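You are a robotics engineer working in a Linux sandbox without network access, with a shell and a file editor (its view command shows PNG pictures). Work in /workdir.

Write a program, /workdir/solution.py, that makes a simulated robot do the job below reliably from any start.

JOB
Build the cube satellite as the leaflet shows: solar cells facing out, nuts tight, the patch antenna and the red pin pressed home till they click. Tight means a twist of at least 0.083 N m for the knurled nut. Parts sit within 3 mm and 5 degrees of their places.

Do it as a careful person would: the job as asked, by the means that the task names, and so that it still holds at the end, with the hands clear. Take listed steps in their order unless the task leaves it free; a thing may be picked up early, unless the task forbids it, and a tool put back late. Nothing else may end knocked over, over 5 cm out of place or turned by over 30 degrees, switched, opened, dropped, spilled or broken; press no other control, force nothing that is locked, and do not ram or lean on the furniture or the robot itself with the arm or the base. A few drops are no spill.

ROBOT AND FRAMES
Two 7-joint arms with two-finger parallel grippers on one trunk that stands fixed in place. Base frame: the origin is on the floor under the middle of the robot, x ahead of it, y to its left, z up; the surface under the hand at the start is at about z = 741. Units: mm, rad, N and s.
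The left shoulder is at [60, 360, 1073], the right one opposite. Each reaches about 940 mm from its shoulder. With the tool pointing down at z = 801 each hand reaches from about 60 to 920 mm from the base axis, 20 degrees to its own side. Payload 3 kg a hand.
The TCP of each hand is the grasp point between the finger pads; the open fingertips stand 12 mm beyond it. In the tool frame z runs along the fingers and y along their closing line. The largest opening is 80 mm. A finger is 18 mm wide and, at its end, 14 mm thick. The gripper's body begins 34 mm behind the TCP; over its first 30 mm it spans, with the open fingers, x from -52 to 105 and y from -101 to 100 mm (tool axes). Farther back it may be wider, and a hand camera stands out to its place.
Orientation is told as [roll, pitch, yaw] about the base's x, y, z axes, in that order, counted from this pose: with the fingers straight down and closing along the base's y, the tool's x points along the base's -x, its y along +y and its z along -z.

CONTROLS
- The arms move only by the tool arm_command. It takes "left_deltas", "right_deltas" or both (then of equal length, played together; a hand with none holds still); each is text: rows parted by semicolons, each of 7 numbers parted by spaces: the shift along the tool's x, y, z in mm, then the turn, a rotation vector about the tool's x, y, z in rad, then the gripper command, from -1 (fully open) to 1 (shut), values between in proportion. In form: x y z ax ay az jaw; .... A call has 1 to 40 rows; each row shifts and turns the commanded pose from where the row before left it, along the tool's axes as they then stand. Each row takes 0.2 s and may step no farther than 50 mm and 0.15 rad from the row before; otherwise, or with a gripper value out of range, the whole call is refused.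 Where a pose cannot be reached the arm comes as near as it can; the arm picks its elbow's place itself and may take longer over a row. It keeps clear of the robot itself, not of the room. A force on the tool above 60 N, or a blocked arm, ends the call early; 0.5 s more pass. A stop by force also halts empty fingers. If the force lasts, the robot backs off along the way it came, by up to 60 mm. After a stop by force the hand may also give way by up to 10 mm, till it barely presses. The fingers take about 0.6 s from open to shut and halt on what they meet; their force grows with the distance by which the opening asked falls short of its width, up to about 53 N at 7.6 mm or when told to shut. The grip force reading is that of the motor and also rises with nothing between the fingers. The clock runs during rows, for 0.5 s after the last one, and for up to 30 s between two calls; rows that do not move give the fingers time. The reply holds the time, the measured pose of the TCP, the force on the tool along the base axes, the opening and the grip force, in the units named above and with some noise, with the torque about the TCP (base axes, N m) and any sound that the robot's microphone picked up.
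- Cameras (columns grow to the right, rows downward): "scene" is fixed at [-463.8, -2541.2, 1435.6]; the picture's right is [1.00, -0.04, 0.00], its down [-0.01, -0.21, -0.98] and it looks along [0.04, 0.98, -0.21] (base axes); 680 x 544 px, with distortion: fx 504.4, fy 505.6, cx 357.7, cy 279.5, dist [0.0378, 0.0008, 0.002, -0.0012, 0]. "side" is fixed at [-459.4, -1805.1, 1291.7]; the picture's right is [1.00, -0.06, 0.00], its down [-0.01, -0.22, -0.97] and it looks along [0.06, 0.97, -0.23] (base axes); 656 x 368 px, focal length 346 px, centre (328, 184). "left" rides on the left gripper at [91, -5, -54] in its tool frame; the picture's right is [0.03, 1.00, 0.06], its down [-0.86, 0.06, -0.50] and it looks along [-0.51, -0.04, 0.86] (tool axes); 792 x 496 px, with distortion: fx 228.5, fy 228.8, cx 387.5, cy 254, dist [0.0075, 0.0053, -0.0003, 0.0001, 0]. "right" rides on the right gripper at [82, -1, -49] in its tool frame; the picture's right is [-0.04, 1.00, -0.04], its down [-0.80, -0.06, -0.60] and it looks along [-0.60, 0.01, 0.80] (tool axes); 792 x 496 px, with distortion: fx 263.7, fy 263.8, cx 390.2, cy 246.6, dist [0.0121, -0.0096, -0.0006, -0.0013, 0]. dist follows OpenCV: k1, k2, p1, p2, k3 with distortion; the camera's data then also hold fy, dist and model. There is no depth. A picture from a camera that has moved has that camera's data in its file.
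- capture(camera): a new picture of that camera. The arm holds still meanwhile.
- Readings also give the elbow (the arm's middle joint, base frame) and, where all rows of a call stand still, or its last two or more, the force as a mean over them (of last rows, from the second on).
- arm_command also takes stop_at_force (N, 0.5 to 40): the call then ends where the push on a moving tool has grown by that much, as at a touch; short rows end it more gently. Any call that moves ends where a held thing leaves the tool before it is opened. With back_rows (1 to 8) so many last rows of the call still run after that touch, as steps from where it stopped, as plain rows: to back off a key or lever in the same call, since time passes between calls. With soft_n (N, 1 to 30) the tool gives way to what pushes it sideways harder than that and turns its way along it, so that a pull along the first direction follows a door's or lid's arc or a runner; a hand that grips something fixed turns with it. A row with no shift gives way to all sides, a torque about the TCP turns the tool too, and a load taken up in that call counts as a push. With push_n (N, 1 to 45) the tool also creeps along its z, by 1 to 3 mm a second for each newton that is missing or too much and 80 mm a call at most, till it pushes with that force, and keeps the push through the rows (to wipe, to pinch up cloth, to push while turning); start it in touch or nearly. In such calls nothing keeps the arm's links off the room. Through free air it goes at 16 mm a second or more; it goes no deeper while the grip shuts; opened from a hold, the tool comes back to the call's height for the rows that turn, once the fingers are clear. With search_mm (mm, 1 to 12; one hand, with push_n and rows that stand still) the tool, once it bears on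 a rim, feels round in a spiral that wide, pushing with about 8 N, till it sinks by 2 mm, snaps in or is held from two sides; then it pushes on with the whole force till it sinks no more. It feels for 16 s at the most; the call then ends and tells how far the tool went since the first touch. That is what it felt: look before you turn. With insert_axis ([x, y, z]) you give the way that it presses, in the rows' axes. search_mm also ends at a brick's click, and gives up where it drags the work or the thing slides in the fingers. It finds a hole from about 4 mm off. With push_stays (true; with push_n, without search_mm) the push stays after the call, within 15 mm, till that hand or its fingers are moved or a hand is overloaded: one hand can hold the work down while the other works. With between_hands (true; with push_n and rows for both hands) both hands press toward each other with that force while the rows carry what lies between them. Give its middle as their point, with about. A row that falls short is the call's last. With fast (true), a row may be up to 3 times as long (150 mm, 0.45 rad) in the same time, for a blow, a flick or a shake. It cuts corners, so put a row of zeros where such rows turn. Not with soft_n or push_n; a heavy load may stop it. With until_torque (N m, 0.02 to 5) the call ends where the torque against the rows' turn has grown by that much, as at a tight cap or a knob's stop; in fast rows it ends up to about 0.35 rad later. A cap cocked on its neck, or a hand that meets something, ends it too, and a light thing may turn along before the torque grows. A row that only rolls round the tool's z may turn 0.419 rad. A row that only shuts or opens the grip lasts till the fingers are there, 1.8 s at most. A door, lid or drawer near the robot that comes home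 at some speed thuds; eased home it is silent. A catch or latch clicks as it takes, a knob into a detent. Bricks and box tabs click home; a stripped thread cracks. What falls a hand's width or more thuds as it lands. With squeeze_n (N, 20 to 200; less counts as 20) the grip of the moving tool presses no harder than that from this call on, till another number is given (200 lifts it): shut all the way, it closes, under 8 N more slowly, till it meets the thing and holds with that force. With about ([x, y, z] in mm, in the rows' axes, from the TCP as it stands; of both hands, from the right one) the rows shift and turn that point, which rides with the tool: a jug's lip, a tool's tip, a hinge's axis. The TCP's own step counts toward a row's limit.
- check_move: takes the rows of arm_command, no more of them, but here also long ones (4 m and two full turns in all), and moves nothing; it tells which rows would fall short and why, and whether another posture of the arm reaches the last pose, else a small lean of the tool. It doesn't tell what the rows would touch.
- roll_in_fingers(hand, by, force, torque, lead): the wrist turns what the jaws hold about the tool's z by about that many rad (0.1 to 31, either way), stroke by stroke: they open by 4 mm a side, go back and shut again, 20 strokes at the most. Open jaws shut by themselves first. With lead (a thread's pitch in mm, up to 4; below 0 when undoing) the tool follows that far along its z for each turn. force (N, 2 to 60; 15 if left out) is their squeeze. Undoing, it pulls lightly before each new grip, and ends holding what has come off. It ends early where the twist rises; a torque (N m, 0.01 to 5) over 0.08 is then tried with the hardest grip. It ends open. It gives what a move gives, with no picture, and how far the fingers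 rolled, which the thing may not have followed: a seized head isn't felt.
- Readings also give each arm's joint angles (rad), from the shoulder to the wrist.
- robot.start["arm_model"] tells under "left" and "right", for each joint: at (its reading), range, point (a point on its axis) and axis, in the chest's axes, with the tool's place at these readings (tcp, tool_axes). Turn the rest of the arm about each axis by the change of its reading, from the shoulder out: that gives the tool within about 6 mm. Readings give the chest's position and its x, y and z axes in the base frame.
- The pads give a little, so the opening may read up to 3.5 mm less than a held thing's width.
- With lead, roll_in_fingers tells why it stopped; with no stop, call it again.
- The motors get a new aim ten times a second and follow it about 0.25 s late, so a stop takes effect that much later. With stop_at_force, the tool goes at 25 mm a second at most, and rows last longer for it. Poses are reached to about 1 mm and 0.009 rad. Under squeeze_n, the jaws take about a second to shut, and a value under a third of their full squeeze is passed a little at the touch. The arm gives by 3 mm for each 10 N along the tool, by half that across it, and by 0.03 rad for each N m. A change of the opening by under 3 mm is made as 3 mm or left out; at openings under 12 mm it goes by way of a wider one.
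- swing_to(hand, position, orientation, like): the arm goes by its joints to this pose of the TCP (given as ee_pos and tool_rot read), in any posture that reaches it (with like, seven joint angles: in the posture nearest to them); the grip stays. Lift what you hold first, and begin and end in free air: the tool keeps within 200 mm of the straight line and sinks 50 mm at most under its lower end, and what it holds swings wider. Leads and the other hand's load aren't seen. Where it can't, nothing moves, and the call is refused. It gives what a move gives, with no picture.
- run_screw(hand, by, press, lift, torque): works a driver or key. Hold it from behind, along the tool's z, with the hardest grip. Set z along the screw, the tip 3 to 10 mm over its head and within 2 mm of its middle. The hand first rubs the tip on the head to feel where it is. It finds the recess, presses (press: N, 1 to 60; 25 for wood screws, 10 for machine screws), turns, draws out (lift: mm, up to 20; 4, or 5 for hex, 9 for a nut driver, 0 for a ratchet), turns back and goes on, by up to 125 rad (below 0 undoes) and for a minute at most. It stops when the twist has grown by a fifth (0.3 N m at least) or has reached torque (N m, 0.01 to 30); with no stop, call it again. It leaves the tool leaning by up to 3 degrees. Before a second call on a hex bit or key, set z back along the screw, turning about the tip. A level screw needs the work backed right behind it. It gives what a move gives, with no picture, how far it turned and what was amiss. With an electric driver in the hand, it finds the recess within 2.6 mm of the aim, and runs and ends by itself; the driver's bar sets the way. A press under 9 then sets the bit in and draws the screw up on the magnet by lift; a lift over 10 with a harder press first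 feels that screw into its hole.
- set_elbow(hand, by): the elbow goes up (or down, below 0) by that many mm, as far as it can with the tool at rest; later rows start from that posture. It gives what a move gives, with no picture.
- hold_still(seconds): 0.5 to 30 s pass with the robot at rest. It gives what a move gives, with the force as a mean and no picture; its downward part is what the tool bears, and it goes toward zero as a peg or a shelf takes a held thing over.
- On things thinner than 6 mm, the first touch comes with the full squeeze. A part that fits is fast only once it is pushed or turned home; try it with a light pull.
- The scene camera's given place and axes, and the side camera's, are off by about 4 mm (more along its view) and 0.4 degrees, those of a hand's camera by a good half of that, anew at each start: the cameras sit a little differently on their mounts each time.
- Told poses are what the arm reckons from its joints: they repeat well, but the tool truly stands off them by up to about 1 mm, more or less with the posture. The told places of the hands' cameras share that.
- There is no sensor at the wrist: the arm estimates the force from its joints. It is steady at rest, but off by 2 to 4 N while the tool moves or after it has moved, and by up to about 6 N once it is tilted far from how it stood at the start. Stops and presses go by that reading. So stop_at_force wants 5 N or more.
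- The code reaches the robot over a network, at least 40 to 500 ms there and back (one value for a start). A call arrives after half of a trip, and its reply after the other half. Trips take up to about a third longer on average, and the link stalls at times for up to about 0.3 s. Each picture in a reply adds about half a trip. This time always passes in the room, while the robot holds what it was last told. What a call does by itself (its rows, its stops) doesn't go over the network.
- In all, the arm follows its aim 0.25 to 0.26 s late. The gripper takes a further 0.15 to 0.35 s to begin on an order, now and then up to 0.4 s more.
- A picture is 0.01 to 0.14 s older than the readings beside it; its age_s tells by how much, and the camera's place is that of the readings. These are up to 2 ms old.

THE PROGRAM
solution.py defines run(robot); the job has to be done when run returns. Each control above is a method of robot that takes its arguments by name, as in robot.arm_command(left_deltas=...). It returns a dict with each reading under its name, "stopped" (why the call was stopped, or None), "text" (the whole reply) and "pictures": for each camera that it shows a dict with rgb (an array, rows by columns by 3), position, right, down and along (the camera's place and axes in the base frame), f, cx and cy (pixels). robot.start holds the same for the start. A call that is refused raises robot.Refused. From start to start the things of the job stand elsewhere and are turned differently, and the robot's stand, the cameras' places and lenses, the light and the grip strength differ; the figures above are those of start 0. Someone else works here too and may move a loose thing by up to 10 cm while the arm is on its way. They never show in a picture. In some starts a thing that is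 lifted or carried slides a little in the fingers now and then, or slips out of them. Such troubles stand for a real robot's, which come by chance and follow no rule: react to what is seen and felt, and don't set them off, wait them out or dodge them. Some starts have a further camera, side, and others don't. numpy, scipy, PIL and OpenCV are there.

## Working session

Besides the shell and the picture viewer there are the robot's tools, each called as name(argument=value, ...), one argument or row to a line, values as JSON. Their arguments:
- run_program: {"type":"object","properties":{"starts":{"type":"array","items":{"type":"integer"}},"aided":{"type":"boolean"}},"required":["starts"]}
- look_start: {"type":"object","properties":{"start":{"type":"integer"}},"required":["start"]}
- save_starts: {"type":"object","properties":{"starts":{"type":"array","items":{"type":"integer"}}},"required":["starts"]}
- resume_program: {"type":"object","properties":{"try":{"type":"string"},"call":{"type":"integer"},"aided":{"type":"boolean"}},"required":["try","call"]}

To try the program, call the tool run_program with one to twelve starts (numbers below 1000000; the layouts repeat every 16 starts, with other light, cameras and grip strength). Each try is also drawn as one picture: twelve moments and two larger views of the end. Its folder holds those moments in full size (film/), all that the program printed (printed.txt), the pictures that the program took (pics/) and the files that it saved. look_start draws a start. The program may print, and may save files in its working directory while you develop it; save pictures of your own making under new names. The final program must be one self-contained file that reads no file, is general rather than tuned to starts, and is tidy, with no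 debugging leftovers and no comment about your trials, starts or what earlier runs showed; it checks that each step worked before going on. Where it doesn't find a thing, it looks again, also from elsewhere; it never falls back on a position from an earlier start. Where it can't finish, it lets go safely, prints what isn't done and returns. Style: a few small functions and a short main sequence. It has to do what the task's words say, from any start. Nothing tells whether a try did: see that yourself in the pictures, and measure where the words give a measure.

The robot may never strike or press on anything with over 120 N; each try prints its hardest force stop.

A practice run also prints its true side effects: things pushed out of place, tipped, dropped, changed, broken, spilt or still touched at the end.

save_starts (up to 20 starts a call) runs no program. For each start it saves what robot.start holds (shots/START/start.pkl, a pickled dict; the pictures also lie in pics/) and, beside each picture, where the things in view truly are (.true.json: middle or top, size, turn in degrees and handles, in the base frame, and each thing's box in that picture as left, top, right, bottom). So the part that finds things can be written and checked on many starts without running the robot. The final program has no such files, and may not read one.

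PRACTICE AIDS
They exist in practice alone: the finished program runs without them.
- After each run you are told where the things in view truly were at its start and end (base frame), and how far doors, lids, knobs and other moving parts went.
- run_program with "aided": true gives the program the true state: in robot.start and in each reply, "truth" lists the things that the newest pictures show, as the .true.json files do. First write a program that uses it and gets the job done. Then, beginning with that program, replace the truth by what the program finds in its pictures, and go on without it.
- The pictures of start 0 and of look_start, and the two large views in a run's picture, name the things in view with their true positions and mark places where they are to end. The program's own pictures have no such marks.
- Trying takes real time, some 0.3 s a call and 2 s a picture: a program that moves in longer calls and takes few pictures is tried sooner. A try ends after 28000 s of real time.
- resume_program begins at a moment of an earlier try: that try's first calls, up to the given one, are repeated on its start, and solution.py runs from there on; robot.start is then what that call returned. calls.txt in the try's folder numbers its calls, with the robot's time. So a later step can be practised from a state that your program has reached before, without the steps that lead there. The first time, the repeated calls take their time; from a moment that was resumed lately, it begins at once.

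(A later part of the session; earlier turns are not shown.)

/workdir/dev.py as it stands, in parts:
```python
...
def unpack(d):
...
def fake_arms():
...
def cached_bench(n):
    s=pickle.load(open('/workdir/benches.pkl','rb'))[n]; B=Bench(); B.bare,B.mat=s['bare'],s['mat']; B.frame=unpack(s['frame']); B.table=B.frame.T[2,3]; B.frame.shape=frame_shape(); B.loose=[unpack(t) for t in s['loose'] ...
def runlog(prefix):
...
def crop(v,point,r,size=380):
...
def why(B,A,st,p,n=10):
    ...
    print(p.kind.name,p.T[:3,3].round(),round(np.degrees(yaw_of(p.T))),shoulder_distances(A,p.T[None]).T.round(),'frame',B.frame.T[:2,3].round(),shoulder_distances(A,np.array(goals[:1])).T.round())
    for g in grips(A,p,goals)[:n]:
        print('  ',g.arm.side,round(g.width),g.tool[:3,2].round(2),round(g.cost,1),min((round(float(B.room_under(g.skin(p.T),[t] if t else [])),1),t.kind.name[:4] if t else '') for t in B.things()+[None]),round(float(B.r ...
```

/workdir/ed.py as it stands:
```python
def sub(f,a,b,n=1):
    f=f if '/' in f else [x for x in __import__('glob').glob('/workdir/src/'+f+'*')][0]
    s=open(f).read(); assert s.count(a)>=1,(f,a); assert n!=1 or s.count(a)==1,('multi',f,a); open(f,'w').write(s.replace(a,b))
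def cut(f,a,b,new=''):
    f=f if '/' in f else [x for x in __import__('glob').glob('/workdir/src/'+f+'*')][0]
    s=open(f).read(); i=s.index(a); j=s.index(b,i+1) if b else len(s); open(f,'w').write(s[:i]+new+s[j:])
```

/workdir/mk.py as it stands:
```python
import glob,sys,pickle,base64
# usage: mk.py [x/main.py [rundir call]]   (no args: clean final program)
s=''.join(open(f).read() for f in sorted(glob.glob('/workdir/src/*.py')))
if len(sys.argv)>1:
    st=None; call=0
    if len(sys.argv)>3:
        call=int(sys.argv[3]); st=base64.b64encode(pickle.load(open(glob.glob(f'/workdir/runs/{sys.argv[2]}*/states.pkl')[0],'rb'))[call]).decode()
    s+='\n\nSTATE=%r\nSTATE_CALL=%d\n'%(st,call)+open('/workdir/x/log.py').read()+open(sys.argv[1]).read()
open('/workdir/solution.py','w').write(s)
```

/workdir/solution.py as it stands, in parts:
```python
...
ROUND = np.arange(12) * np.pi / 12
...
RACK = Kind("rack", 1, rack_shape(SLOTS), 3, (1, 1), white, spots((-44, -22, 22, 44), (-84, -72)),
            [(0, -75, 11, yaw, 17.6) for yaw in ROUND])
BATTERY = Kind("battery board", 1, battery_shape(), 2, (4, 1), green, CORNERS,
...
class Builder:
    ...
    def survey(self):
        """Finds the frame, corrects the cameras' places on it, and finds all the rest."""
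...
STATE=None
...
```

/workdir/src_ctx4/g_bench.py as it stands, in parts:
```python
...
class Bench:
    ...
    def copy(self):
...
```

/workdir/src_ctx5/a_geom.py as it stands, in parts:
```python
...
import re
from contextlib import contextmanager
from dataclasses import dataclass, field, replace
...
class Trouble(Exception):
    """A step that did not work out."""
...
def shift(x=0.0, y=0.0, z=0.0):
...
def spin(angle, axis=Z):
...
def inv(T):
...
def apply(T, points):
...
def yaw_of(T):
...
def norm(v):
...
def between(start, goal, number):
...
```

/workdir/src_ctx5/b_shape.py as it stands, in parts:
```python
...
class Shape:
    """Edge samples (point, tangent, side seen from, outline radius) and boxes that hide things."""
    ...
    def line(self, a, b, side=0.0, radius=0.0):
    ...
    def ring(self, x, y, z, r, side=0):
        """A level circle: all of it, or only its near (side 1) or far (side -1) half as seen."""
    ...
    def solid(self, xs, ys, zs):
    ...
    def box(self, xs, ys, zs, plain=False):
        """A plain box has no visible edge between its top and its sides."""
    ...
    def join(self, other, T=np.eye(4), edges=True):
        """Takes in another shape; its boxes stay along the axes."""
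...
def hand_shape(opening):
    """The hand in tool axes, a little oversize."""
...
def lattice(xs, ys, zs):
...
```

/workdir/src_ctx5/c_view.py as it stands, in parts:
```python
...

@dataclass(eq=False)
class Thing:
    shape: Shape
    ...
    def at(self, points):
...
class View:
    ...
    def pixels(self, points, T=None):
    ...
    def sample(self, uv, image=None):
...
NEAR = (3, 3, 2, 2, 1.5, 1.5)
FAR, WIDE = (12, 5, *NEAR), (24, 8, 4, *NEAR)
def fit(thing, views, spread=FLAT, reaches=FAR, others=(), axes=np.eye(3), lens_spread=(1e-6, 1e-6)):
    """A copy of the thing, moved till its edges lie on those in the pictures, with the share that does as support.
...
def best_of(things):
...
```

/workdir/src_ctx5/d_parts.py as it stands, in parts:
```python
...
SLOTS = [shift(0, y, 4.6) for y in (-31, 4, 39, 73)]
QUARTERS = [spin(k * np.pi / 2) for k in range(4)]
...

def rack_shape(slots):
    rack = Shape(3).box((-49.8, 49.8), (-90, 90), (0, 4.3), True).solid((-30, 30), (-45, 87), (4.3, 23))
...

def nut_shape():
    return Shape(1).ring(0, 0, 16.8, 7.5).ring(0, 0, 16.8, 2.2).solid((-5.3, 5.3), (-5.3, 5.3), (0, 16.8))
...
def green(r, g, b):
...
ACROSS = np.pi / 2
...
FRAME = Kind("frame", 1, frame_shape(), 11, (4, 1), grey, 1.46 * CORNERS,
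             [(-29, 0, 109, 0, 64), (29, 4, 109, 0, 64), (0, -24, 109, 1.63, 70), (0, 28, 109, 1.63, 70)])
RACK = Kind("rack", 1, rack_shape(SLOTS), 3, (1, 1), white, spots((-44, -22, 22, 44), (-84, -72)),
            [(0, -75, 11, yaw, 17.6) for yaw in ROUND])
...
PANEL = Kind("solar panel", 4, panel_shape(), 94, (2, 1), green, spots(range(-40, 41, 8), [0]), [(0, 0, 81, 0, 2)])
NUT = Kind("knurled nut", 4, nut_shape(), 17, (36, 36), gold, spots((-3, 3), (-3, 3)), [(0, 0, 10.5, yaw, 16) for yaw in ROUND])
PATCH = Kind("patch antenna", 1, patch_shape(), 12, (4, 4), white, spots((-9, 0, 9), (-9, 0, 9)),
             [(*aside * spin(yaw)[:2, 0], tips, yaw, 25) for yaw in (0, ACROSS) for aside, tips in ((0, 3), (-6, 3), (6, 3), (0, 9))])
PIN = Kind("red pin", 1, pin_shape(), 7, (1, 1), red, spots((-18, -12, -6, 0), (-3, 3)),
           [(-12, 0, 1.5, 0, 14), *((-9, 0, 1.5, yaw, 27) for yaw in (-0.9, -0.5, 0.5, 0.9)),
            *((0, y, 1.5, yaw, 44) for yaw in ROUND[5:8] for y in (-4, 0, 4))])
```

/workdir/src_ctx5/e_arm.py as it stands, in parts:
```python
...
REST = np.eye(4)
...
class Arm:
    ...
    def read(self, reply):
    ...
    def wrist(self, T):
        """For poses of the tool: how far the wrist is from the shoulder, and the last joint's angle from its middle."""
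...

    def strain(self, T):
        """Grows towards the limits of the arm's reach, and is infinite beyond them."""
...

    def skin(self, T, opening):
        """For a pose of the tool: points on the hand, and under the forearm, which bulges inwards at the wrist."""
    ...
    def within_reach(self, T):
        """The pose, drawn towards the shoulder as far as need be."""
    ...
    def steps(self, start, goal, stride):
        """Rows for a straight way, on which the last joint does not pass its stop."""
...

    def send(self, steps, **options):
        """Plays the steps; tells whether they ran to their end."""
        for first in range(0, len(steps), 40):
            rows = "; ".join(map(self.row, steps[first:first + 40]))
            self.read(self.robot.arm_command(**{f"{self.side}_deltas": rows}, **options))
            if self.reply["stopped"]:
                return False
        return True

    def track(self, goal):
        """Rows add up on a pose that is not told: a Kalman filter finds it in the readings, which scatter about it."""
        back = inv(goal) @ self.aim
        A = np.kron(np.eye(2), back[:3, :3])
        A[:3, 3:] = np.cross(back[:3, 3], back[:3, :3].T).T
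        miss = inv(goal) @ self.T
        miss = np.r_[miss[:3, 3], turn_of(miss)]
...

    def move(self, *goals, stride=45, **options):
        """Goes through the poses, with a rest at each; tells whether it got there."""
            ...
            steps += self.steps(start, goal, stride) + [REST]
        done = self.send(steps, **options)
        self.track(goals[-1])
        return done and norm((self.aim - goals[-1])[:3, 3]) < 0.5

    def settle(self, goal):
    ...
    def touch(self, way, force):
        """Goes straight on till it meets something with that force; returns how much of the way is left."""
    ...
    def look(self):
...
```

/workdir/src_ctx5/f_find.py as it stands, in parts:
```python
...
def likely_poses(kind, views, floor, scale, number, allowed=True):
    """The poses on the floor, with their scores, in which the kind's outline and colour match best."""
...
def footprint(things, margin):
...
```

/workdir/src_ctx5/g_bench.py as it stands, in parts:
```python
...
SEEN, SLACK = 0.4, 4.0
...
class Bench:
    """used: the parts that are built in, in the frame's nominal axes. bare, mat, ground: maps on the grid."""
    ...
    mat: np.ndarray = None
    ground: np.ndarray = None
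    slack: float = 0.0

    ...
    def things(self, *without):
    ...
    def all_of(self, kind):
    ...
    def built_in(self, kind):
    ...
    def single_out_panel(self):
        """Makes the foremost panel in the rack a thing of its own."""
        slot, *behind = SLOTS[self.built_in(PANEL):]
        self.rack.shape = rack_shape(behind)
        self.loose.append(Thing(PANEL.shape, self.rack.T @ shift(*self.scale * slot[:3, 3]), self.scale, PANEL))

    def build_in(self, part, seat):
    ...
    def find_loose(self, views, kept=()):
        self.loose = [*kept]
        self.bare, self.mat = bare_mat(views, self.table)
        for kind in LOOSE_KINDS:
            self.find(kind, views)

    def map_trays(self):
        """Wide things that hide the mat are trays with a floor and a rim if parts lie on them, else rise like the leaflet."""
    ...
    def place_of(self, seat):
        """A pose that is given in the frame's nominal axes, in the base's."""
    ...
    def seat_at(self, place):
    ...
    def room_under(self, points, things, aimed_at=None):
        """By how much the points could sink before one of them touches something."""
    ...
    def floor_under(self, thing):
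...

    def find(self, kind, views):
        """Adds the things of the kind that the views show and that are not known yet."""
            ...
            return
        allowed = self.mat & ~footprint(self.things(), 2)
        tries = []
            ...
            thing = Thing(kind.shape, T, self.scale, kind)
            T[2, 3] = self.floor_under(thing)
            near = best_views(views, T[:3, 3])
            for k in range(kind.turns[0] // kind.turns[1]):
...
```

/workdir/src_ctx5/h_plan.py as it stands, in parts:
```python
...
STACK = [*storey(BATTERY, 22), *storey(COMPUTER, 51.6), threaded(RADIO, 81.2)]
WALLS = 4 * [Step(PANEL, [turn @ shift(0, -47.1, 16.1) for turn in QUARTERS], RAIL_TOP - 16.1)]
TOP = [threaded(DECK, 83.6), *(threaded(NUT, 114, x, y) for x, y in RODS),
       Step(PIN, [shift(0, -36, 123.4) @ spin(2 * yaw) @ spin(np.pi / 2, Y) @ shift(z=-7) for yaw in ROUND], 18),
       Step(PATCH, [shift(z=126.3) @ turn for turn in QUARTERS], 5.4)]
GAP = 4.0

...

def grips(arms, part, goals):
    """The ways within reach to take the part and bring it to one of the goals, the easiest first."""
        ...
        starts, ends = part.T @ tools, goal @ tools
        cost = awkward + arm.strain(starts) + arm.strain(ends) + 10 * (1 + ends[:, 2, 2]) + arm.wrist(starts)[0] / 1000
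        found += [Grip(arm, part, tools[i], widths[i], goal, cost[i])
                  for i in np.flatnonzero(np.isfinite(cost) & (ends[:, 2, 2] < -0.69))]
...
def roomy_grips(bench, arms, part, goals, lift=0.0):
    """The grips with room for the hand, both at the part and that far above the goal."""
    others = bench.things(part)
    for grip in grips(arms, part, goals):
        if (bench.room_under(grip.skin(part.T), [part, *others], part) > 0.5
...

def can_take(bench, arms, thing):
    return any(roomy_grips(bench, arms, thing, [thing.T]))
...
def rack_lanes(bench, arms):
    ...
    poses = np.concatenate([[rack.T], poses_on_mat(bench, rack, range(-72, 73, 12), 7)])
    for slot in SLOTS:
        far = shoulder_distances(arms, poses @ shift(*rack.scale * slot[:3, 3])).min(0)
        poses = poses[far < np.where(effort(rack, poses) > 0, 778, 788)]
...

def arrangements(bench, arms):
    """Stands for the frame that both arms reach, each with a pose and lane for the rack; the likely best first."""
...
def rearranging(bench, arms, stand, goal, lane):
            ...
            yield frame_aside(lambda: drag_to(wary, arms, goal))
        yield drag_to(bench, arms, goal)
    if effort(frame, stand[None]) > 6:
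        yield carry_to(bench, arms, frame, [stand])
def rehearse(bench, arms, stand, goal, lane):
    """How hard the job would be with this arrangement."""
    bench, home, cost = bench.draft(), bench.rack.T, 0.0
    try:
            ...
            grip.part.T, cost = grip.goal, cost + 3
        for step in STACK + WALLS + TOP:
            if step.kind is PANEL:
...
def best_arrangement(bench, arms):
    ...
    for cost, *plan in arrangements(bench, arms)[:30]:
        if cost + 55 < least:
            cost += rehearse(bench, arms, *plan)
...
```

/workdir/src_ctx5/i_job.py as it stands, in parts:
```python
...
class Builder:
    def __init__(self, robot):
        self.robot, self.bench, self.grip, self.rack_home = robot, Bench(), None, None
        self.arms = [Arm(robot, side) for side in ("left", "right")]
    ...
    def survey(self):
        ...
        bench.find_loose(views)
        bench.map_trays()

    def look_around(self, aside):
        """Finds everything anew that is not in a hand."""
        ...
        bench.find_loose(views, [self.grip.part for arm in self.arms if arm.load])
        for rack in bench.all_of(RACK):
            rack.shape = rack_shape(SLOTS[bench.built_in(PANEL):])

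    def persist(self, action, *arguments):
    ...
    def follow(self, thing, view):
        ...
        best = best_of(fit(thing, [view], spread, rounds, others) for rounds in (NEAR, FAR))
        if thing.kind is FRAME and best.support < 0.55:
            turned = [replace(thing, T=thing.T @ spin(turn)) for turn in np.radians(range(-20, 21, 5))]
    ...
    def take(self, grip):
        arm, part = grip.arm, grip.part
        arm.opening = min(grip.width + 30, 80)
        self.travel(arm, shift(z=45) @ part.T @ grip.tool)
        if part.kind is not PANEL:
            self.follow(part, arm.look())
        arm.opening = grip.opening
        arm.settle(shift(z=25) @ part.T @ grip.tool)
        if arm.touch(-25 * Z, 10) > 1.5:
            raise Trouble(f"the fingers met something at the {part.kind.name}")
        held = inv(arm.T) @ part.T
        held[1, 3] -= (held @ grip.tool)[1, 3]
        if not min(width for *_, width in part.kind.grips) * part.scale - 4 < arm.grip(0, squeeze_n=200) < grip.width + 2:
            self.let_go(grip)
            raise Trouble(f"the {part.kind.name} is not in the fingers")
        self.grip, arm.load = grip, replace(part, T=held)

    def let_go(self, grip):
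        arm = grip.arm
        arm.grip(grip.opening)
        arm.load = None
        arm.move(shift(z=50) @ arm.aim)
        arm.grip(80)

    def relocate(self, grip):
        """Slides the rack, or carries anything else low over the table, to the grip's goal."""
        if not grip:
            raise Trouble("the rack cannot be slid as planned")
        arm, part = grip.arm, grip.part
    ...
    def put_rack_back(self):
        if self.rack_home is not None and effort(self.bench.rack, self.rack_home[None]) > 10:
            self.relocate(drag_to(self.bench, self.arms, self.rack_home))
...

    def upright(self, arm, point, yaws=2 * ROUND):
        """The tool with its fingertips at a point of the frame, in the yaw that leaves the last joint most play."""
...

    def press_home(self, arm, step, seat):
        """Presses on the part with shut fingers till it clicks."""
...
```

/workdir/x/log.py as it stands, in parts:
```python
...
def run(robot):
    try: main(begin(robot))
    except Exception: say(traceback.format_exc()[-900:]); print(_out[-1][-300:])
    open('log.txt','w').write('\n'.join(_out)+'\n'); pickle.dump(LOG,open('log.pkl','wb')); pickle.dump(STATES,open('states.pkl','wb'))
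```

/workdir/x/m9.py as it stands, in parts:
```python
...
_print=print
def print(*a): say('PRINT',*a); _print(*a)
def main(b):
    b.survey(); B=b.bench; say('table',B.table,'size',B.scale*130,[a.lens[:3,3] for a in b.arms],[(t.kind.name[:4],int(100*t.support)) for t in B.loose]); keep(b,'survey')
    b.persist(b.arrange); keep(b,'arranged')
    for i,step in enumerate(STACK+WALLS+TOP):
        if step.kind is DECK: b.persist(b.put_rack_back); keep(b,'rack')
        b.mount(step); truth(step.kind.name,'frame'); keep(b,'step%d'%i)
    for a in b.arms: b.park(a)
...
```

```bash
cd /workdir && for r in runs/013_start22 runs/026*; do echo $r $(grep -m1 -o "size [0-9.]\{5\}" $r/log.txt); grep "squeeze_n" $r/log.txt | grep -o " w [0-4]\.[0-9] [0-9.]*" | tr '\n' ';'; echo; done; cat runs/*/log.txt | grep -o "stopped in.*" | sed 's/[0-9.]\+/N/g; s/(left hand)//; s/(right hand)//' | cut -c1-200 | sort | uniq -c; cat runs/02[56]*/log.txt | grep "^#[0-9]* [lr] " | sed 's/.* w [-0-9.]* [-0-9.]* //' | sed 's/[0-9.]\+/N/g' | cut -c1-200 | sort | uniq -c | sort -rn | head -20
```

```text
runs/013_start22 size 120.3

runs/026_start32 size 127.0
 w 4.2 66.0; w 4.9 66.3; w 4.9 66.3; w 4.9 65.8; w 4.9 65.5;
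runs/026_start33 size 128.0
 w 4.8 35.6; w 1.0 36.2; w 1.2 36.4; w 1.0 36.0;
runs/026_start34 size 125.1
 w 4.6 55.1; w 1.0 54.6; w 1.0 55.0; w 1.0 54.8; w 1.0 55.1;
runs/026_start35 size 124.8
 w 1.0 32.4; w 1.0 32.1; w 1.0 32.4; w 0.0 25.0;
      9 stopped in row N : FORCE
      4 stopped in row N : the force on the tool changed by as much as was asked; the commanded pose now lies on the row's line, as far along as the tool got
     18 stopped in row N : the force on the tool passed its limit at N N (the readings are from after the stop); the commanded pose is now the measured one
      1 stopped in row N : the held thing left the tool; the commanded pose is now the measured one
      7 stopped in row N : the torque grew by the amount asked; the commanded pose is now the measured one
    875 
     20 stops so far: N, the hardest at N N
     18 stops so far: N, the hardest at N N | stopped in row N (right hand): the force on the tool passed its limit at N N (the readings are from after the stop); the commanded pose is now the measured one
      5 right hand out of reach, approached as far as the arm can: row N (row N: joint N at its end (N is at the shoulder); short by N mm and N rad)
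      3 stopped in row N (right hand): FORCE
      1 stopped in row N (right hand): the held thing left the tool; the commanded pose is now the measured one
      1 stopped in row N (left hand): FORCE
```

```bash
cd /workdir && export OMP_NUM_THREADS=1 && cat > w8.py <<'E'
from dev import *
ims=[]
L=runlog('026_start33')
f=[f for f in L['fits'] if f['who']=='next_panel']
v=L['view'](f[0]['views'][0]); ims.append(crop(v,unpack(f[0]['thing']).at([0,0,50]),90,420))
f=[f for f in L['fits'] if f['who']=='mount' and 'panel' in f['thing']['kind']]
for g in f[-2:]:
    v=L['view'](g['views'][0]); ims.append(crop(v,unpack(g['thing']).at([0,40,50]),100,420))
save('v/t.png',grid(ims,3))
E
python3 w8.py
```

```text
(no output)
```

View /workdir/v/t.png

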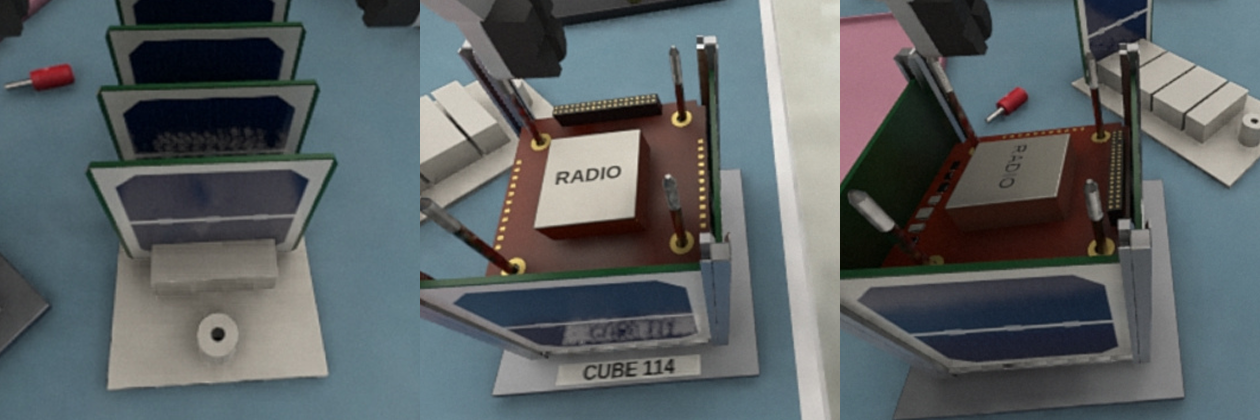

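```bash
cd /workdir && export OMP_NUM_THREADS=1 && cat > e1.py <<'E'
from ed import *
sub('a_','from contextlib import contextmanager','from contextlib import contextmanager, suppress')
# parts
cut('d_','def rack_shape','def nut_shape','''def rack_shape(emptied):
    rack = Shape(3).box((-49.8, 49.8), (-90, 90), (0, 4.3), True).solid((-30, 30), (-50, 90), (4.3, 24.3))
    for slot in SLOTS[:emptied]:
        rack.join(Shape(6).line((-30, -0.5, 19.7), (30, -0.5, 19.7)).line((-30, 2.5, 19.7), (30, 2.5, 19.7)), slot)
    for slot in SLOTS[emptied:]:
        rack.join(Shape().solid((-46, 46), (-4, 4), (0, 94)), slot)
    return rack.join(Shape(1.5).ring(0, -74.6, 24.3, 8.9).ring(0, -74.6, 24.3, 2.7).solid((-6, 6), (-81, -68), (0, 24)))


''')
sub('d_','rack_shape(SLOTS), 3, (1, 1)','rack_shape(0), 3, (2, 1)')
sub('d_','[(-29, 0, 109, 0, 64), (29, 4, 109, 0, 64), (0, -24, 109, 1.63, 70), (0, 28, 109, 1.63, 70)]','[(-29, 0, 111, 0, 64), (29, 4, 111, 0, 64), (0, -24, 111, 1.63, 70), (0, 28, 111, 1.63, 70)]')
# arm
cut('e_','    def strain','    def skin','''    def strain(self, T, slack=0.0):
        """Grows towards the limits of the arm's reach, and is infinite beyond them."""
        stretch, roll = self.wrist(T)
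        strain = np.maximum(stretch - 680, 0) / 30 + np.maximum(abs(roll) - 2.3, 0) / 0.4
        return np.where((stretch > 712 - slack) | (abs(roll) > 2.74 - slack / 70), np.inf, strain)

''')
cut('e_','    def send','    def track','''    def send(self, steps, **options):
        """Plays the steps; tells whether they ran to their end without the touch that the options ask for."""
        for first in range(0, len(steps), 40):
            rows = "; ".join(map(self.row, steps[first:first + 40]))
            self.read(self.robot.arm_command(**{f"{self.side}_deltas": rows}, **options))
            stopped = self.reply["stopped"] or ""
            lost = self.load and (self.width < 0.2 or "left the tool" in stopped)
            if lost or (stopped and "stop_at_force" not in options):
                self.aim, self.load = self.T, None if lost else self.load
                raise Trouble("a thing slipped from the fingers" if lost else "the arm met something")
            if stopped:
                return False
        return True

''')
sub('e_','''        done = self.send(steps, **options)
        self.track(goals[-1])
        return done and norm(''','''        self.send(steps)
        self.track(goals[-1])
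        return norm(''')
sub('e_','stride=45, **options):','stride=45):')
# bench
sub('g_','''    ground: np.ndarray = None
''','''    ground: np.ndarray = 0.0
    rack_home: np.ndarray = None
''')
sub('g_','''        slot, *behind = SLOTS[self.built_in(PANEL):]
        self.rack.shape = rack_shape(behind)
''','''        slot, self.rack.shape = SLOTS[self.built_in(PANEL)], rack_shape(self.built_in(PANEL) + 1)
''')
sub('g_','''        self.loose = [*kept]
''','''        former, self.loose = self.loose, [*kept]
''')
sub('g_','self.find(kind, views)','self.find(kind, views, [thing.T for thing in former if thing.kind is kind])')
sub('g_','def find(self, kind, views):','def find(self, kind, views, former):')
cut('g_','        allowed = self.mat','            T[2, 3] = self.floor','''        allowed = self.mat & (self.ground < 12) & ~footprint(self.things(), 2)
        shape, tries = rack_shape(self.built_in(PANEL)) if kind is RACK else kind.shape, []
        for T in former + [T for _, T in likely_poses(kind, views, self.table + 2, self.scale, 2 * missing + 2, allowed)]:
            thing = Thing(shape, T, self.scale, kind)
''')
sub('g_','''            T[2, 3] = self.floor_under(thing)
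''','''            T = shift(z=self.floor_under(thing) - T[2, 3]) @ T
''')
# plan
sub('h_','GAP = 4.0','STEPS = STACK + WALLS + TOP\nGAP = 4.0')
sub('h_','def grips(arms, part, goals):','def grips(arms, part, goals, slack):')
sub('h_','''        cost = awkward + arm.strain(starts) + arm.strain(ends) + 10 * (1 + ends[:, 2, 2]) + arm.wrist(starts)[0] / 1000
''','''        cost = (awkward + arm.strain(starts, slack) + arm.strain(ends, slack) + 10 * (1 + ends[:, 2, 2])
                + arm.wrist(starts)[0] / 1000)
''')
sub('h_','in grips(arms, part, goals):','in grips(arms, part, goals, bench.slack):')
sub('h_','    for slot in SLOTS:\n','    for slot in SLOTS[bench.built_in(PANEL):]:\n')
sub('h_','''        yield drag_to(bench, arms, goal)
''','''        yield from dragging(bench, arms, goal, 5)
''')
sub('h_','def can_take','''def dragging(bench, arms, goal, tolerance):
    """Yields a grip to slide the rack to the goal, and more if it lags in the fingers."""
    grip = drag_to(bench, arms, goal)
    if not grip:
        raise Trouble("the rack cannot be slid to its place")
    for _ in range(3):
        yield grip
        grip = effort(bench.rack, goal[None]) > tolerance and drag_to(bench, arms, goal)
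        if not grip:
            return


def can_take''')
sub('h_','bench, home, cost = bench.draft(), bench.rack.T, 0.0','bench, home, cost = bench.draft(), bench.rack_home, 0.0')
sub('h_','for step in STACK + WALLS + TOP:','for step in STEPS[len(bench.used):]:')
sub('h_','if cost + 55 < least:','if cost + 3 * (len(STEPS) - len(bench.used)) < least:')
# job
sub('i_','self.robot, self.bench, self.grip, self.rack_home = robot, Bench(), None, None','self.robot, self.bench, self.grip, self.seat = robot, Bench(), None, None')
sub('i_','''        bench.map_trays()
''','''        bench.map_trays()
        bench.rack_home = bench.rack.T
''')
sub('i_','''        for rack in bench.all_of(RACK):
            rack.shape = rack_shape(SLOTS[bench.built_in(PANEL):])
''','')
sub('i_','if thing.kind is FRAME and best.support < 0.55:','if thing.kind in (FRAME, RACK) and best.support < 0.55:')
sub('i_','''        if not min(width for *_, width in part.kind.grips) * part.scale - 4 < arm.grip(0, squeeze_n=200) < grip.width + 2:
''','''        least = max(min(width for *_, width in part.kind.grips) * part.scale - 4, 0.2)
        if not least < arm.grip(0, squeeze_n=200) < grip.width + 2:
''')
sub('i_','''        arm.grip(grip.opening)
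        arm.load = None
''','''        arm.load = None
        arm.grip(grip.opening)
''')
cut('i_','        if not grip:\n            raise Trouble("the rack cannot','    def arrange','''        arm, part = grip.arm, grip.part
        self.take(grip)
        lift = 0 if part.kind is RACK else 12 + part.shape.radius / 3 - max(clearance(self.bench, grip), -140)
        with suppress(Trouble):
            arm.move(*(shift(z=lift) @ T @ inv(arm.load.T) for T in between(part.T, grip.goal, 13)), stride=20)
        if arm.load and lift:
            arm.touch((grip.goal - arm.aim @ arm.load.T)[2, 3] * Z, 12)
        part.T = grip.goal
        self.let_go(grip)
        self.follow(part, arm.look())

''')
cut('i_','        if self.rack_home is not None','    def upright','''        if effort(self.bench.rack, self.bench.rack_home[None]) > 15:
            for grip in dragging(self.bench, self.arms, self.bench.rack_home, 15):
                self.relocate(grip)

    def next_panel(self):
        """Looks at the foremost panel in the rack from its front, and notes how it stands and faces in its slot."""
        bench, rack, draft = self.bench, self.bench.rack, self.bench.draft()
        draft.single_out_panel()
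        if not grip_for(replace(draft, slack=1), self.arms, WALLS[0]):
            self.arrange()
        middle = rack.at(SLOTS[bench.built_in(PANEL)][:3, 3] + 80 * Z)
        arm = min(self.arms, key=lambda one: norm(one.shoulder - middle))
        self.travel(arm, arm.within_reach(arm.facing(middle, 150, yaw_of(rack.T) + ACROSS)))
        view = arm.look()
        self.follow(rack, view)
        bench.single_out_panel()
        panel = bench.loose.pop()
        face = view.sample(view.pixels(panel.at(lattice((-20, 0, 20), [0], (60, 70, 80))))[None])[0]
        facing = QUARTERS[2 * int(green(*face.T).mean() > 0.5)]
        bench.loose.append(best_of(
            fit(replace(panel, T=panel.T @ shift(x) @ spin(lean, X) @ facing), [view],
                (2, 0.5, 0.3, 0.02, 1e-4, 0.01, 1e-5), NEAR, bench.things(), panel.T[:3, :3])
            for x, lean in product((-3, -1.5, 0, 1.5, 3), (-0.025, 0, 0.025))))
        if bench.loose[-1].support < SEEN:
            raise Trouble("the solar panel is not in its slot")

    def watch(self, arm):
        """A view of the arm's load from the side, by the other hand's camera, whose place is set right on the frame."""
        other, frame = self.arms[arm is self.arms[0]], self.bench.frame
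        ahead = np.arctan2(*(frame.T[:3, 3] - other.shoulder)[1::-1])
        yaw = max(ahead - other.sign * np.array([-0.1, 0.4, 0.9]), key=lambda one: abs(spin(one)[:, 0] @ arm.T[:, 1]))
        other.move(other.facing(frame.at(140 * Z), 330, yaw, -0.65))
        view = other.look()
        self.park(other)
        view.lens = view.lens.copy()
        view.others.append(Thing(hand_shape(arm.width), arm.T))
        fit(frame, [view], np.full(7, 1e-6), lens_spread=(2, 0.004))
        return view

    def inspect(self, arm, doubtful):
        """Sees where the frame is and how the load sits in the fingers, in which it may have slid."""
        view, load = arm.look(), arm.load
        tool, axes = view.tool, view.tool[:3, :3]

        def best_slid(views):
            return best_of(fit(replace(load, T=shift(z=-sunk) @ tool @ spin(tilt, Y) @ load.T), views,
                               (1, 0.7, 3, 0.02, 0.04, 0.01, 1e-5), FAR[1:], axes=axes)
                           for sunk, tilt in product((0, 3, 6, 9), (-0.07, 0, 0.07)))

        def firm(views):
            return fit(replace(load, T=tool @ load.T), views, (1, 1, 0.3, 0.005, 0.005, 0.02, 1e-5), FAR[1:], axes=axes)

        seen = firm([view])
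        view.others.append(seen)
        self.follow(self.bench.frame, view)
        view.others.pop()
        if doubtful or seen.support < 0.55 or best_slid([view]).support > seen.support + 0.08:
            views = [view, self.watch(arm)]
            seen, slid = firm(views), best_slid(views)
            seen = slid if slid.support > seen.support + 0.04 else seen
        load.T = inv(tool) @ seen.T

    def lead_in(self, step):
        """Brings the load onto its rods or into its slot, as far as the hand has room; returns the way that is left."""
        grip, arm, bench, entry = self.grip, self.grip.arm, self.bench, self.bench.scale * step.entry

        def tool_at(lift):
            return shift(z=lift) @ bench.place_of(self.seat) @ inv(arm.load.T)

        self.travel(arm, tool_at(entry + 20))
        for attempt, (x, y) in enumerate([(0, 0), (0, 0), (1, 0), (-1, 0), (0, 1), (0, -1)]):
            self.inspect(arm, step.kind is PANEL or attempt == 1)
            arm.settle(tool_at(entry + 8) @ shift(x, y))
            lowest = max(3 - bench.room_under(arm.skin(tool_at(0), grip.opening), bench.things(grip.part)), -1)
            left = lowest + arm.touch((lowest - entry - 8) * Z, 12)
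            if left < entry - 4:
                return left
            arm.move(tool_at(entry + 20))
        raise Trouble(f"the {step.kind.name} does not go in")

''')
cut('i_','    def press_home',None,'''    def press(self, arm, kind, forces=()):
        """Presses on the part with shut fingers, with these forces till it clicks; returns how high it stood."""
        top = apply(self.seat, kind.shape.corners)[:, 2].max()
        T = self.upright(arm, [*self.seat[:2, 3], top], [ACROSS, -ACROSS])
        T = shift(z=max(6 - self.bench.room_under(arm.skin(T, 0), [self.bench.frame]), 0)) @ T
        arm.opening = 0
        self.travel(arm, shift(z=60) @ T)
        arm.settle(shift(z=60) @ T)
        left = arm.touch(-63 * Z, 8) - 3
        for force in forces:
            if not arm.clicked:
                arm.send(8 * [REST], push_n=force)
        arm.settle(shift(z=60) @ T)
        arm.grip(80)
        return left

    def looks_seated(self, arm, part):
        view, place = arm.look(), self.bench.place_of(self.seat)
        seen = fit(replace(part, T=place), [view], (1, 1, 3, 0.01, 0.01, 0.02, 1e-5), others=[self.bench.frame])
        return seen.support > SEEN and (seen.T - place)[2, 3] < 4

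    def fetch(self, step):
        """Takes a part for the step, and notes the seat that it is to have."""
        bench = self.bench
        if step.kind is PANEL:
            self.next_panel()
        if not grip_for(bench, self.arms, step):
            self.relocate(regrip(bench, self.arms, step))
        grip = grip_for(bench, self.arms, step)
        if not grip:
            raise Trouble(f"there is no way to take the {step.kind.name}")
        self.seat = bench.seat_at(grip.goal)
        self.take(grip)

    def put_in(self, step):
        if not any(arm.load for arm in self.arms):
            self.fetch(step)
        left = self.lead_in(step)
        self.let_go(self.grip)
        return left

    def mount(self, step):
        left = self.persist(self.put_in, step)
        arm, part = self.grip.arm, self.grip.part
        if step.kind is NUT:
            self.screw_on(arm, self.seat)
        elif step.kind in (PIN, PATCH):
            if not arm.clicked:
                self.press(arm, step.kind, (15, 30, 45))
            if not arm.clicked:
                raise Trouble(f"the {step.kind.name} did not click")
        elif left > 3 and not (step in STACK and self.looks_seated(arm, part)):
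            if self.press(arm, step.kind) > 3:
                raise Trouble(f"the {step.kind.name} is stuck on its way down")
        self.bench.build_in(part, self.seat)
''')
sub('i_','self.grip, arm.load = grip, replace(part, T=held)','self.grip, arm.load, arm.clicked = grip, replace(part, T=held), False')
sub('h_','@dataclass\nclass Step','@dataclass(eq=False)\nclass Step')
sub('/workdir/dev.py','B.map_trays(); return B','B.map_trays(); B.rack.shape=rack_shape(0); B.rack_home=B.rack.T; return B')
sub('/workdir/dev.py','grips(A,p,goals)','grips(A,p,goals,0)')
E
python3 e1.py && (python3 u3.py 0 17 18 19 20 21 22 23 > o1.txt & python3 u3.py 24 25 27 28 29 30 31 > o2.txt; wait; cat o1.txt o2.txt | cut -c1-220)
```

```text
0 279s [726. 631.] >fra r3 >rac r13 >fra r3 | <rack -- > r2 re:r13 281s
17 20s [722. 648.] >knu r1 >fra l3 >rac r12 >fra l3 | ba:l9 <rack l9 > l1 re:l13 22s
18 7s [698. 719.] >rac r12 >fra l6 | ba:l12 co:l4 <rack r8 > l1 re:l13 8s
19 11s [645. 748.] >fra l3 >rac l12 >fra l3 | <rack r8 > r5 re:l13 16s
20 13s [617. 725.] >fra l3 >rac r14 | <rack r8 > r1 re:r13 14s
21 7s [644. 728.] >fra l3 >rac l12 >fra l3 | <rack r9 > r1 re:r13 8s
22 14s [712. 722.] >fra l3 >red r10 >fra l3 | ba:l5 co:l10 > r1 re:l13 23s
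23 11s [707. 676.] >fra l3 >rac l15 >fra l3 | <rack r10 > r3 re:r13 12s
24 9s [666. 718.] >red l1 >fra l4 >rac r12 | <rack r8 re:r13 10s
25 17s [708. 644.] >fra r3 >rac r12 >fra l3 | <rack r8 > l6 re:l13 19s
27 7s [680. 721.] >rac r12 >fra l3 | <rack r8 > l5 re:l13 9s
28 9s [626. 732.] >spa r1 >fra l3 >rac l12 >fra l3 | <rack r9 re:r12 14s
29 11s [686. 696.] >fra l3 >red l8 >rac r12 >fra l3 | <rack r8 > l2 re:r13 14s
30 5s [724. 694.] >red r1 >rac r12 >fra l10 | <rack r8 > r1 re:r13 6s
31 9s [694. 724.] >red l1 >fra r3 >rac r12 >fra l3 | sp:l5 <rack r8 > l2 re:r13 12s
```

```bash
cd /workdir && export OMP_NUM_THREADS=1 && cat > u5.py <<'E'
from dev import *
A=fake_arms(); B=cached_bench(0)
print(B.rack.T[:3,3],np.degrees(yaw_of(B.rack.T)),shoulder_distances(A,(B.rack.T@shift(0,-73))[None]).T)
for g in grips(A,B.rack,[B.rack.T],4)[:14]:
    print(g.arm.side,g.tool[:3,2].round(2),round(g.cost,1),sorted((round(float(B.room_under(g.skin(B.rack.T),[t] if t else [])),1),t.kind.name[:4] if t else '') for t in B.things(B.frame)+[None])[:2])
for c,stand,goal,lane in arrangements(B,A)[:6]:
    D=B.draft(); D.frame.T=stand; D.rack.T=goal; D.rack.shape=rack_shape(4)
    print(round(c,1),stand[:2,3],goal[:2,3],[(round(g.cost),round(clearance(D,g),1)) for g in list(roomy_grips(D,A,D.rack,[B.rack_home]))[:4]],rehearse(B,A,stand,goal,lane))
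E
python3 u5.py
```

```text
[ 847.369 -111.281  741.434] -100.59916742771895 [[849.549 762.119]]
right [-0.  0. -1.] 8.3 [(-40.8, 'rack'), (10.6, '')]
right [-0.  0. -1.] 8.3 [(-38.8, 'rack'), (10.6, '')]
right [-0.  0. -1.] 8.3 [(-44.8, 'rack'), (10.6, '')]
right [ 0.  0. -1.] 8.3 [(-38.8, 'rack'), (10.6, '')]
right [-0. -0. -1.] 8.3 [(-38.8, 'rack'), (10.6, '')]
right [ 0.  0. -1.] 8.3 [(-38.8, 'rack'), (10.6, '')]
right [ 0.  0. -1.] 8.3 [(-38.8, 'rack'), (10.6, '')]
right [-0. -0. -1.] 8.3 [(-38.8, 'rack'), (10.6, '')]
right [ 0.  0. -1.] 8.3 [(-27.8, 'rack'), (10.6, '')]
right [-0.  0. -1.] 8.3 [(-38.8, 'rack'), (10.6, '')]
right [ 0. -0. -1.] 8.3 [(-38.8, 'rack'), (10.6, '')]
right [-0.  0. -1.] 8.3 [(-38.8, 'rack'), (10.6, '')]
right [-0.  0. -1.] 8.3 [(-44.8, 'rack'), (10.6, '')]
right [-0. -0. -1.] 8.3 [(-44.8, 'rack'), (10.6, '')]
17.0 [630. -90.] [ 784. -106.] [(9, np.float64(-0.0)), (10, np.float64(-32.8))] 249.84740672541204
19.6 [630. -40.] [ 784. -106.] [] 249.84740672541204
23.0 [620. -90.] [770. -78.] [(9, np.float64(-67.3))] 249.30406312034694
24.2 [620. -90.] [ 756. -106.] [(11, np.float64(-71.5))] 10000.0
24.5 [620. -40.] [770. -78.] [] 249.30406312034694
25.7 [620. -40.] [ 756. -106.] [] 10000.0
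```

```bash
cd /workdir && export OMP_NUM_THREADS=1 && python3 - <<'E'
from ed import *
sub('d_','[(0, -75, 11, yaw, 17.6) for yaw in ROUND])','[*((0, -75, 11, yaw, 17.6) for yaw in ROUND), *((0, y, 11, ACROSS, 60) for y in (-41, -13, 22))])')
E
(python3 u3.py 0 17 18 19 20 21 22 23 > o1.txt & python3 u3.py 24 25 27 28 29 30 31 > o2.txt; wait; cat o1.txt o2.txt | cut -c1-220)
sed -i 's/enumerate(STACK+WALLS+TOP)/list(enumerate(STEPS))[len(B.used):]/' x/m9.py
python3 - <<'E'
from ed import *
cut('/workdir/x/m9.py','def main(b):','    for i,step','''def main(b):
    B=b.bench
    if not STATE:
        b.survey(); say('table',B.table,'size',B.scale*130,[a.lens[:3,3] for a in b.arms],[(t.kind.name[:4],int(100*t.support)) for t in B.loose]); keep(b,'survey')
    if not B.used: b.persist(b.arrange); keep(b,'arranged')
''')
sub('/workdir/x/log.py',"print(_out[-1][-300:])","_print(_out[-1][-200:])")
sub('/workdir/x/m9.py',"def print(*a): say('PRINT',*a); _print(*a)","def print(*a): say('PRINT',*a)")
E
python3 mk.py x/m9.py && python3 -m pyflakes solution.py 2>/dev/null | head; cat x/m9.py | tail -12
```

```text
0 315s [726. 631.] >fra r3 >rac r13 >fra r3 | <rack -- > r2 re:r13 317s
17 23s [722. 648.] >knu r1 >fra l3 >rac r12 >fra l3 | ba:l9 <rack l7 > l1 re:l13 26s
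18 7s [698. 719.] >rac r12 >fra l6 | ba:l12 co:l4 <rack r2 > l1 re:l13 9s
19 14s [645. 748.] >fra l3 >rac l12 >fra l3 | <rack r2 > r5 re:l13 20s
20 15s [617. 725.] >fra l3 >rac r14 | <rack r6 > r1 re:r13 16s
21 8s [644. 728.] >fra l3 >rac l12 >fra l3 | <rack r3 > r1 re:r13 10s
22 14s [712. 722.] >fra l3 >red r10 >fra l3 | ba:l5 co:l10 > r1 re:l13 24s
23 13s [707. 676.] >fra l3 >rac l15 >fra l3 | <rack r8 > r3 re:r13 14s
24 10s [666. 718.] >red l1 >fra l4 >rac r12 | <rack r4 re:r13 11s
25 21s [708. 644.] >fra r3 >rac r12 >fra l3 | <rack r3 > l6 re:l13 24s
27 8s [680. 721.] >rac r12 >fra l3 | <rack r2 > l5 re:l13 10s
28 11s [626. 732.] >spa r1 >fra l3 >rac l12 >fra l3 | <rack r3 re:r12 18s
29 12s [686. 696.] >fra l3 >red l8 >rac r12 >fra l3 | <rack r3 > l2 re:r13 15s
30 5s [724. 694.] >red r1 >rac r12 >fra l10 | <rack r2 > r1 re:r13 6s
31 10s [694. 724.] >red l1 >fra r3 >rac r12 >fra l3 | sp:l5 <rack r2 > l2 re:r13 13s
_print=print
def print(*a): say('PRINT',*a)
def main(b):
    B=b.bench
    if not STATE:
        b.survey(); say('table',B.table,'size',B.scale*130,[a.lens[:3,3] for a in b.arms],[(t.kind.name[:4],int(100*t.support)) for t in B.loose]); keep(b,'survey')
    if not B.used: b.persist(b.arrange); keep(b,'arranged')
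    for i,step in list(enumerate(STEPS))[len(B.used):]:
        if step.kind is DECK: b.persist(b.put_rack_back); keep(b,'rack')
        b.mount(step); truth(step.kind.name,'frame'); keep(b,'step%d'%i)
    for a in b.arms: b.park(a)
    print('done')
```

```bash
cd /workdir && export OMP_NUM_THREADS=1 && cat > u5.py <<'E'
from dev import *
A=fake_arms(); B=cached_bench(0)
c,*plan=arrangements(B,A)[0]
for g in rearranging(B,A,*plan): g.part.T=g.goal
for st in STACK+WALLS:
    if st.kind is PANEL: B.single_out_panel()
    g=grip_for(B,A,st); B.build_in(g.part,B.seat_at(g.goal))
print([(t.kind.name,t.T[:2,3].round()) for t in B.things()],np.degrees([yaw_of(B.rack.T),yaw_of(B.rack_home)]))
for g in list(roomy_grips(B,A,B.rack,[B.rack_home]))[:10]:
    way=between(g.part.T,g.goal,13); so=np.vstack(list(soles(g.part,way))); sk=np.vstack(list(map(g.skin,way)))
    print(g.arm.side,g.tool[:3,3].round(),round(g.cost,1),[sorted((round(float(B.room_under(p,[t] if t else [])),1),t.kind.name[:4] if t else '') for t in B.things(B.rack)+[None])[:1] for p in(so,sk)])
E
python3 u5.py
```

```text
[('frame', array([630., -90.])), ('rack', array([ 784., -106.])), ('antenna deck', array([812., 283.])), ('patch antenna', array([ 587., -304.])), ('knurled nut', array([ 653., -253.])), ('knurled nut', array([ 662., -341.])), ('knurled nut', array([ 642., -309.])), ('knurled nut', array([ 665., -372.])), ('red pin', array([ 846., -279.]))] [-160.599 -100.599]
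```

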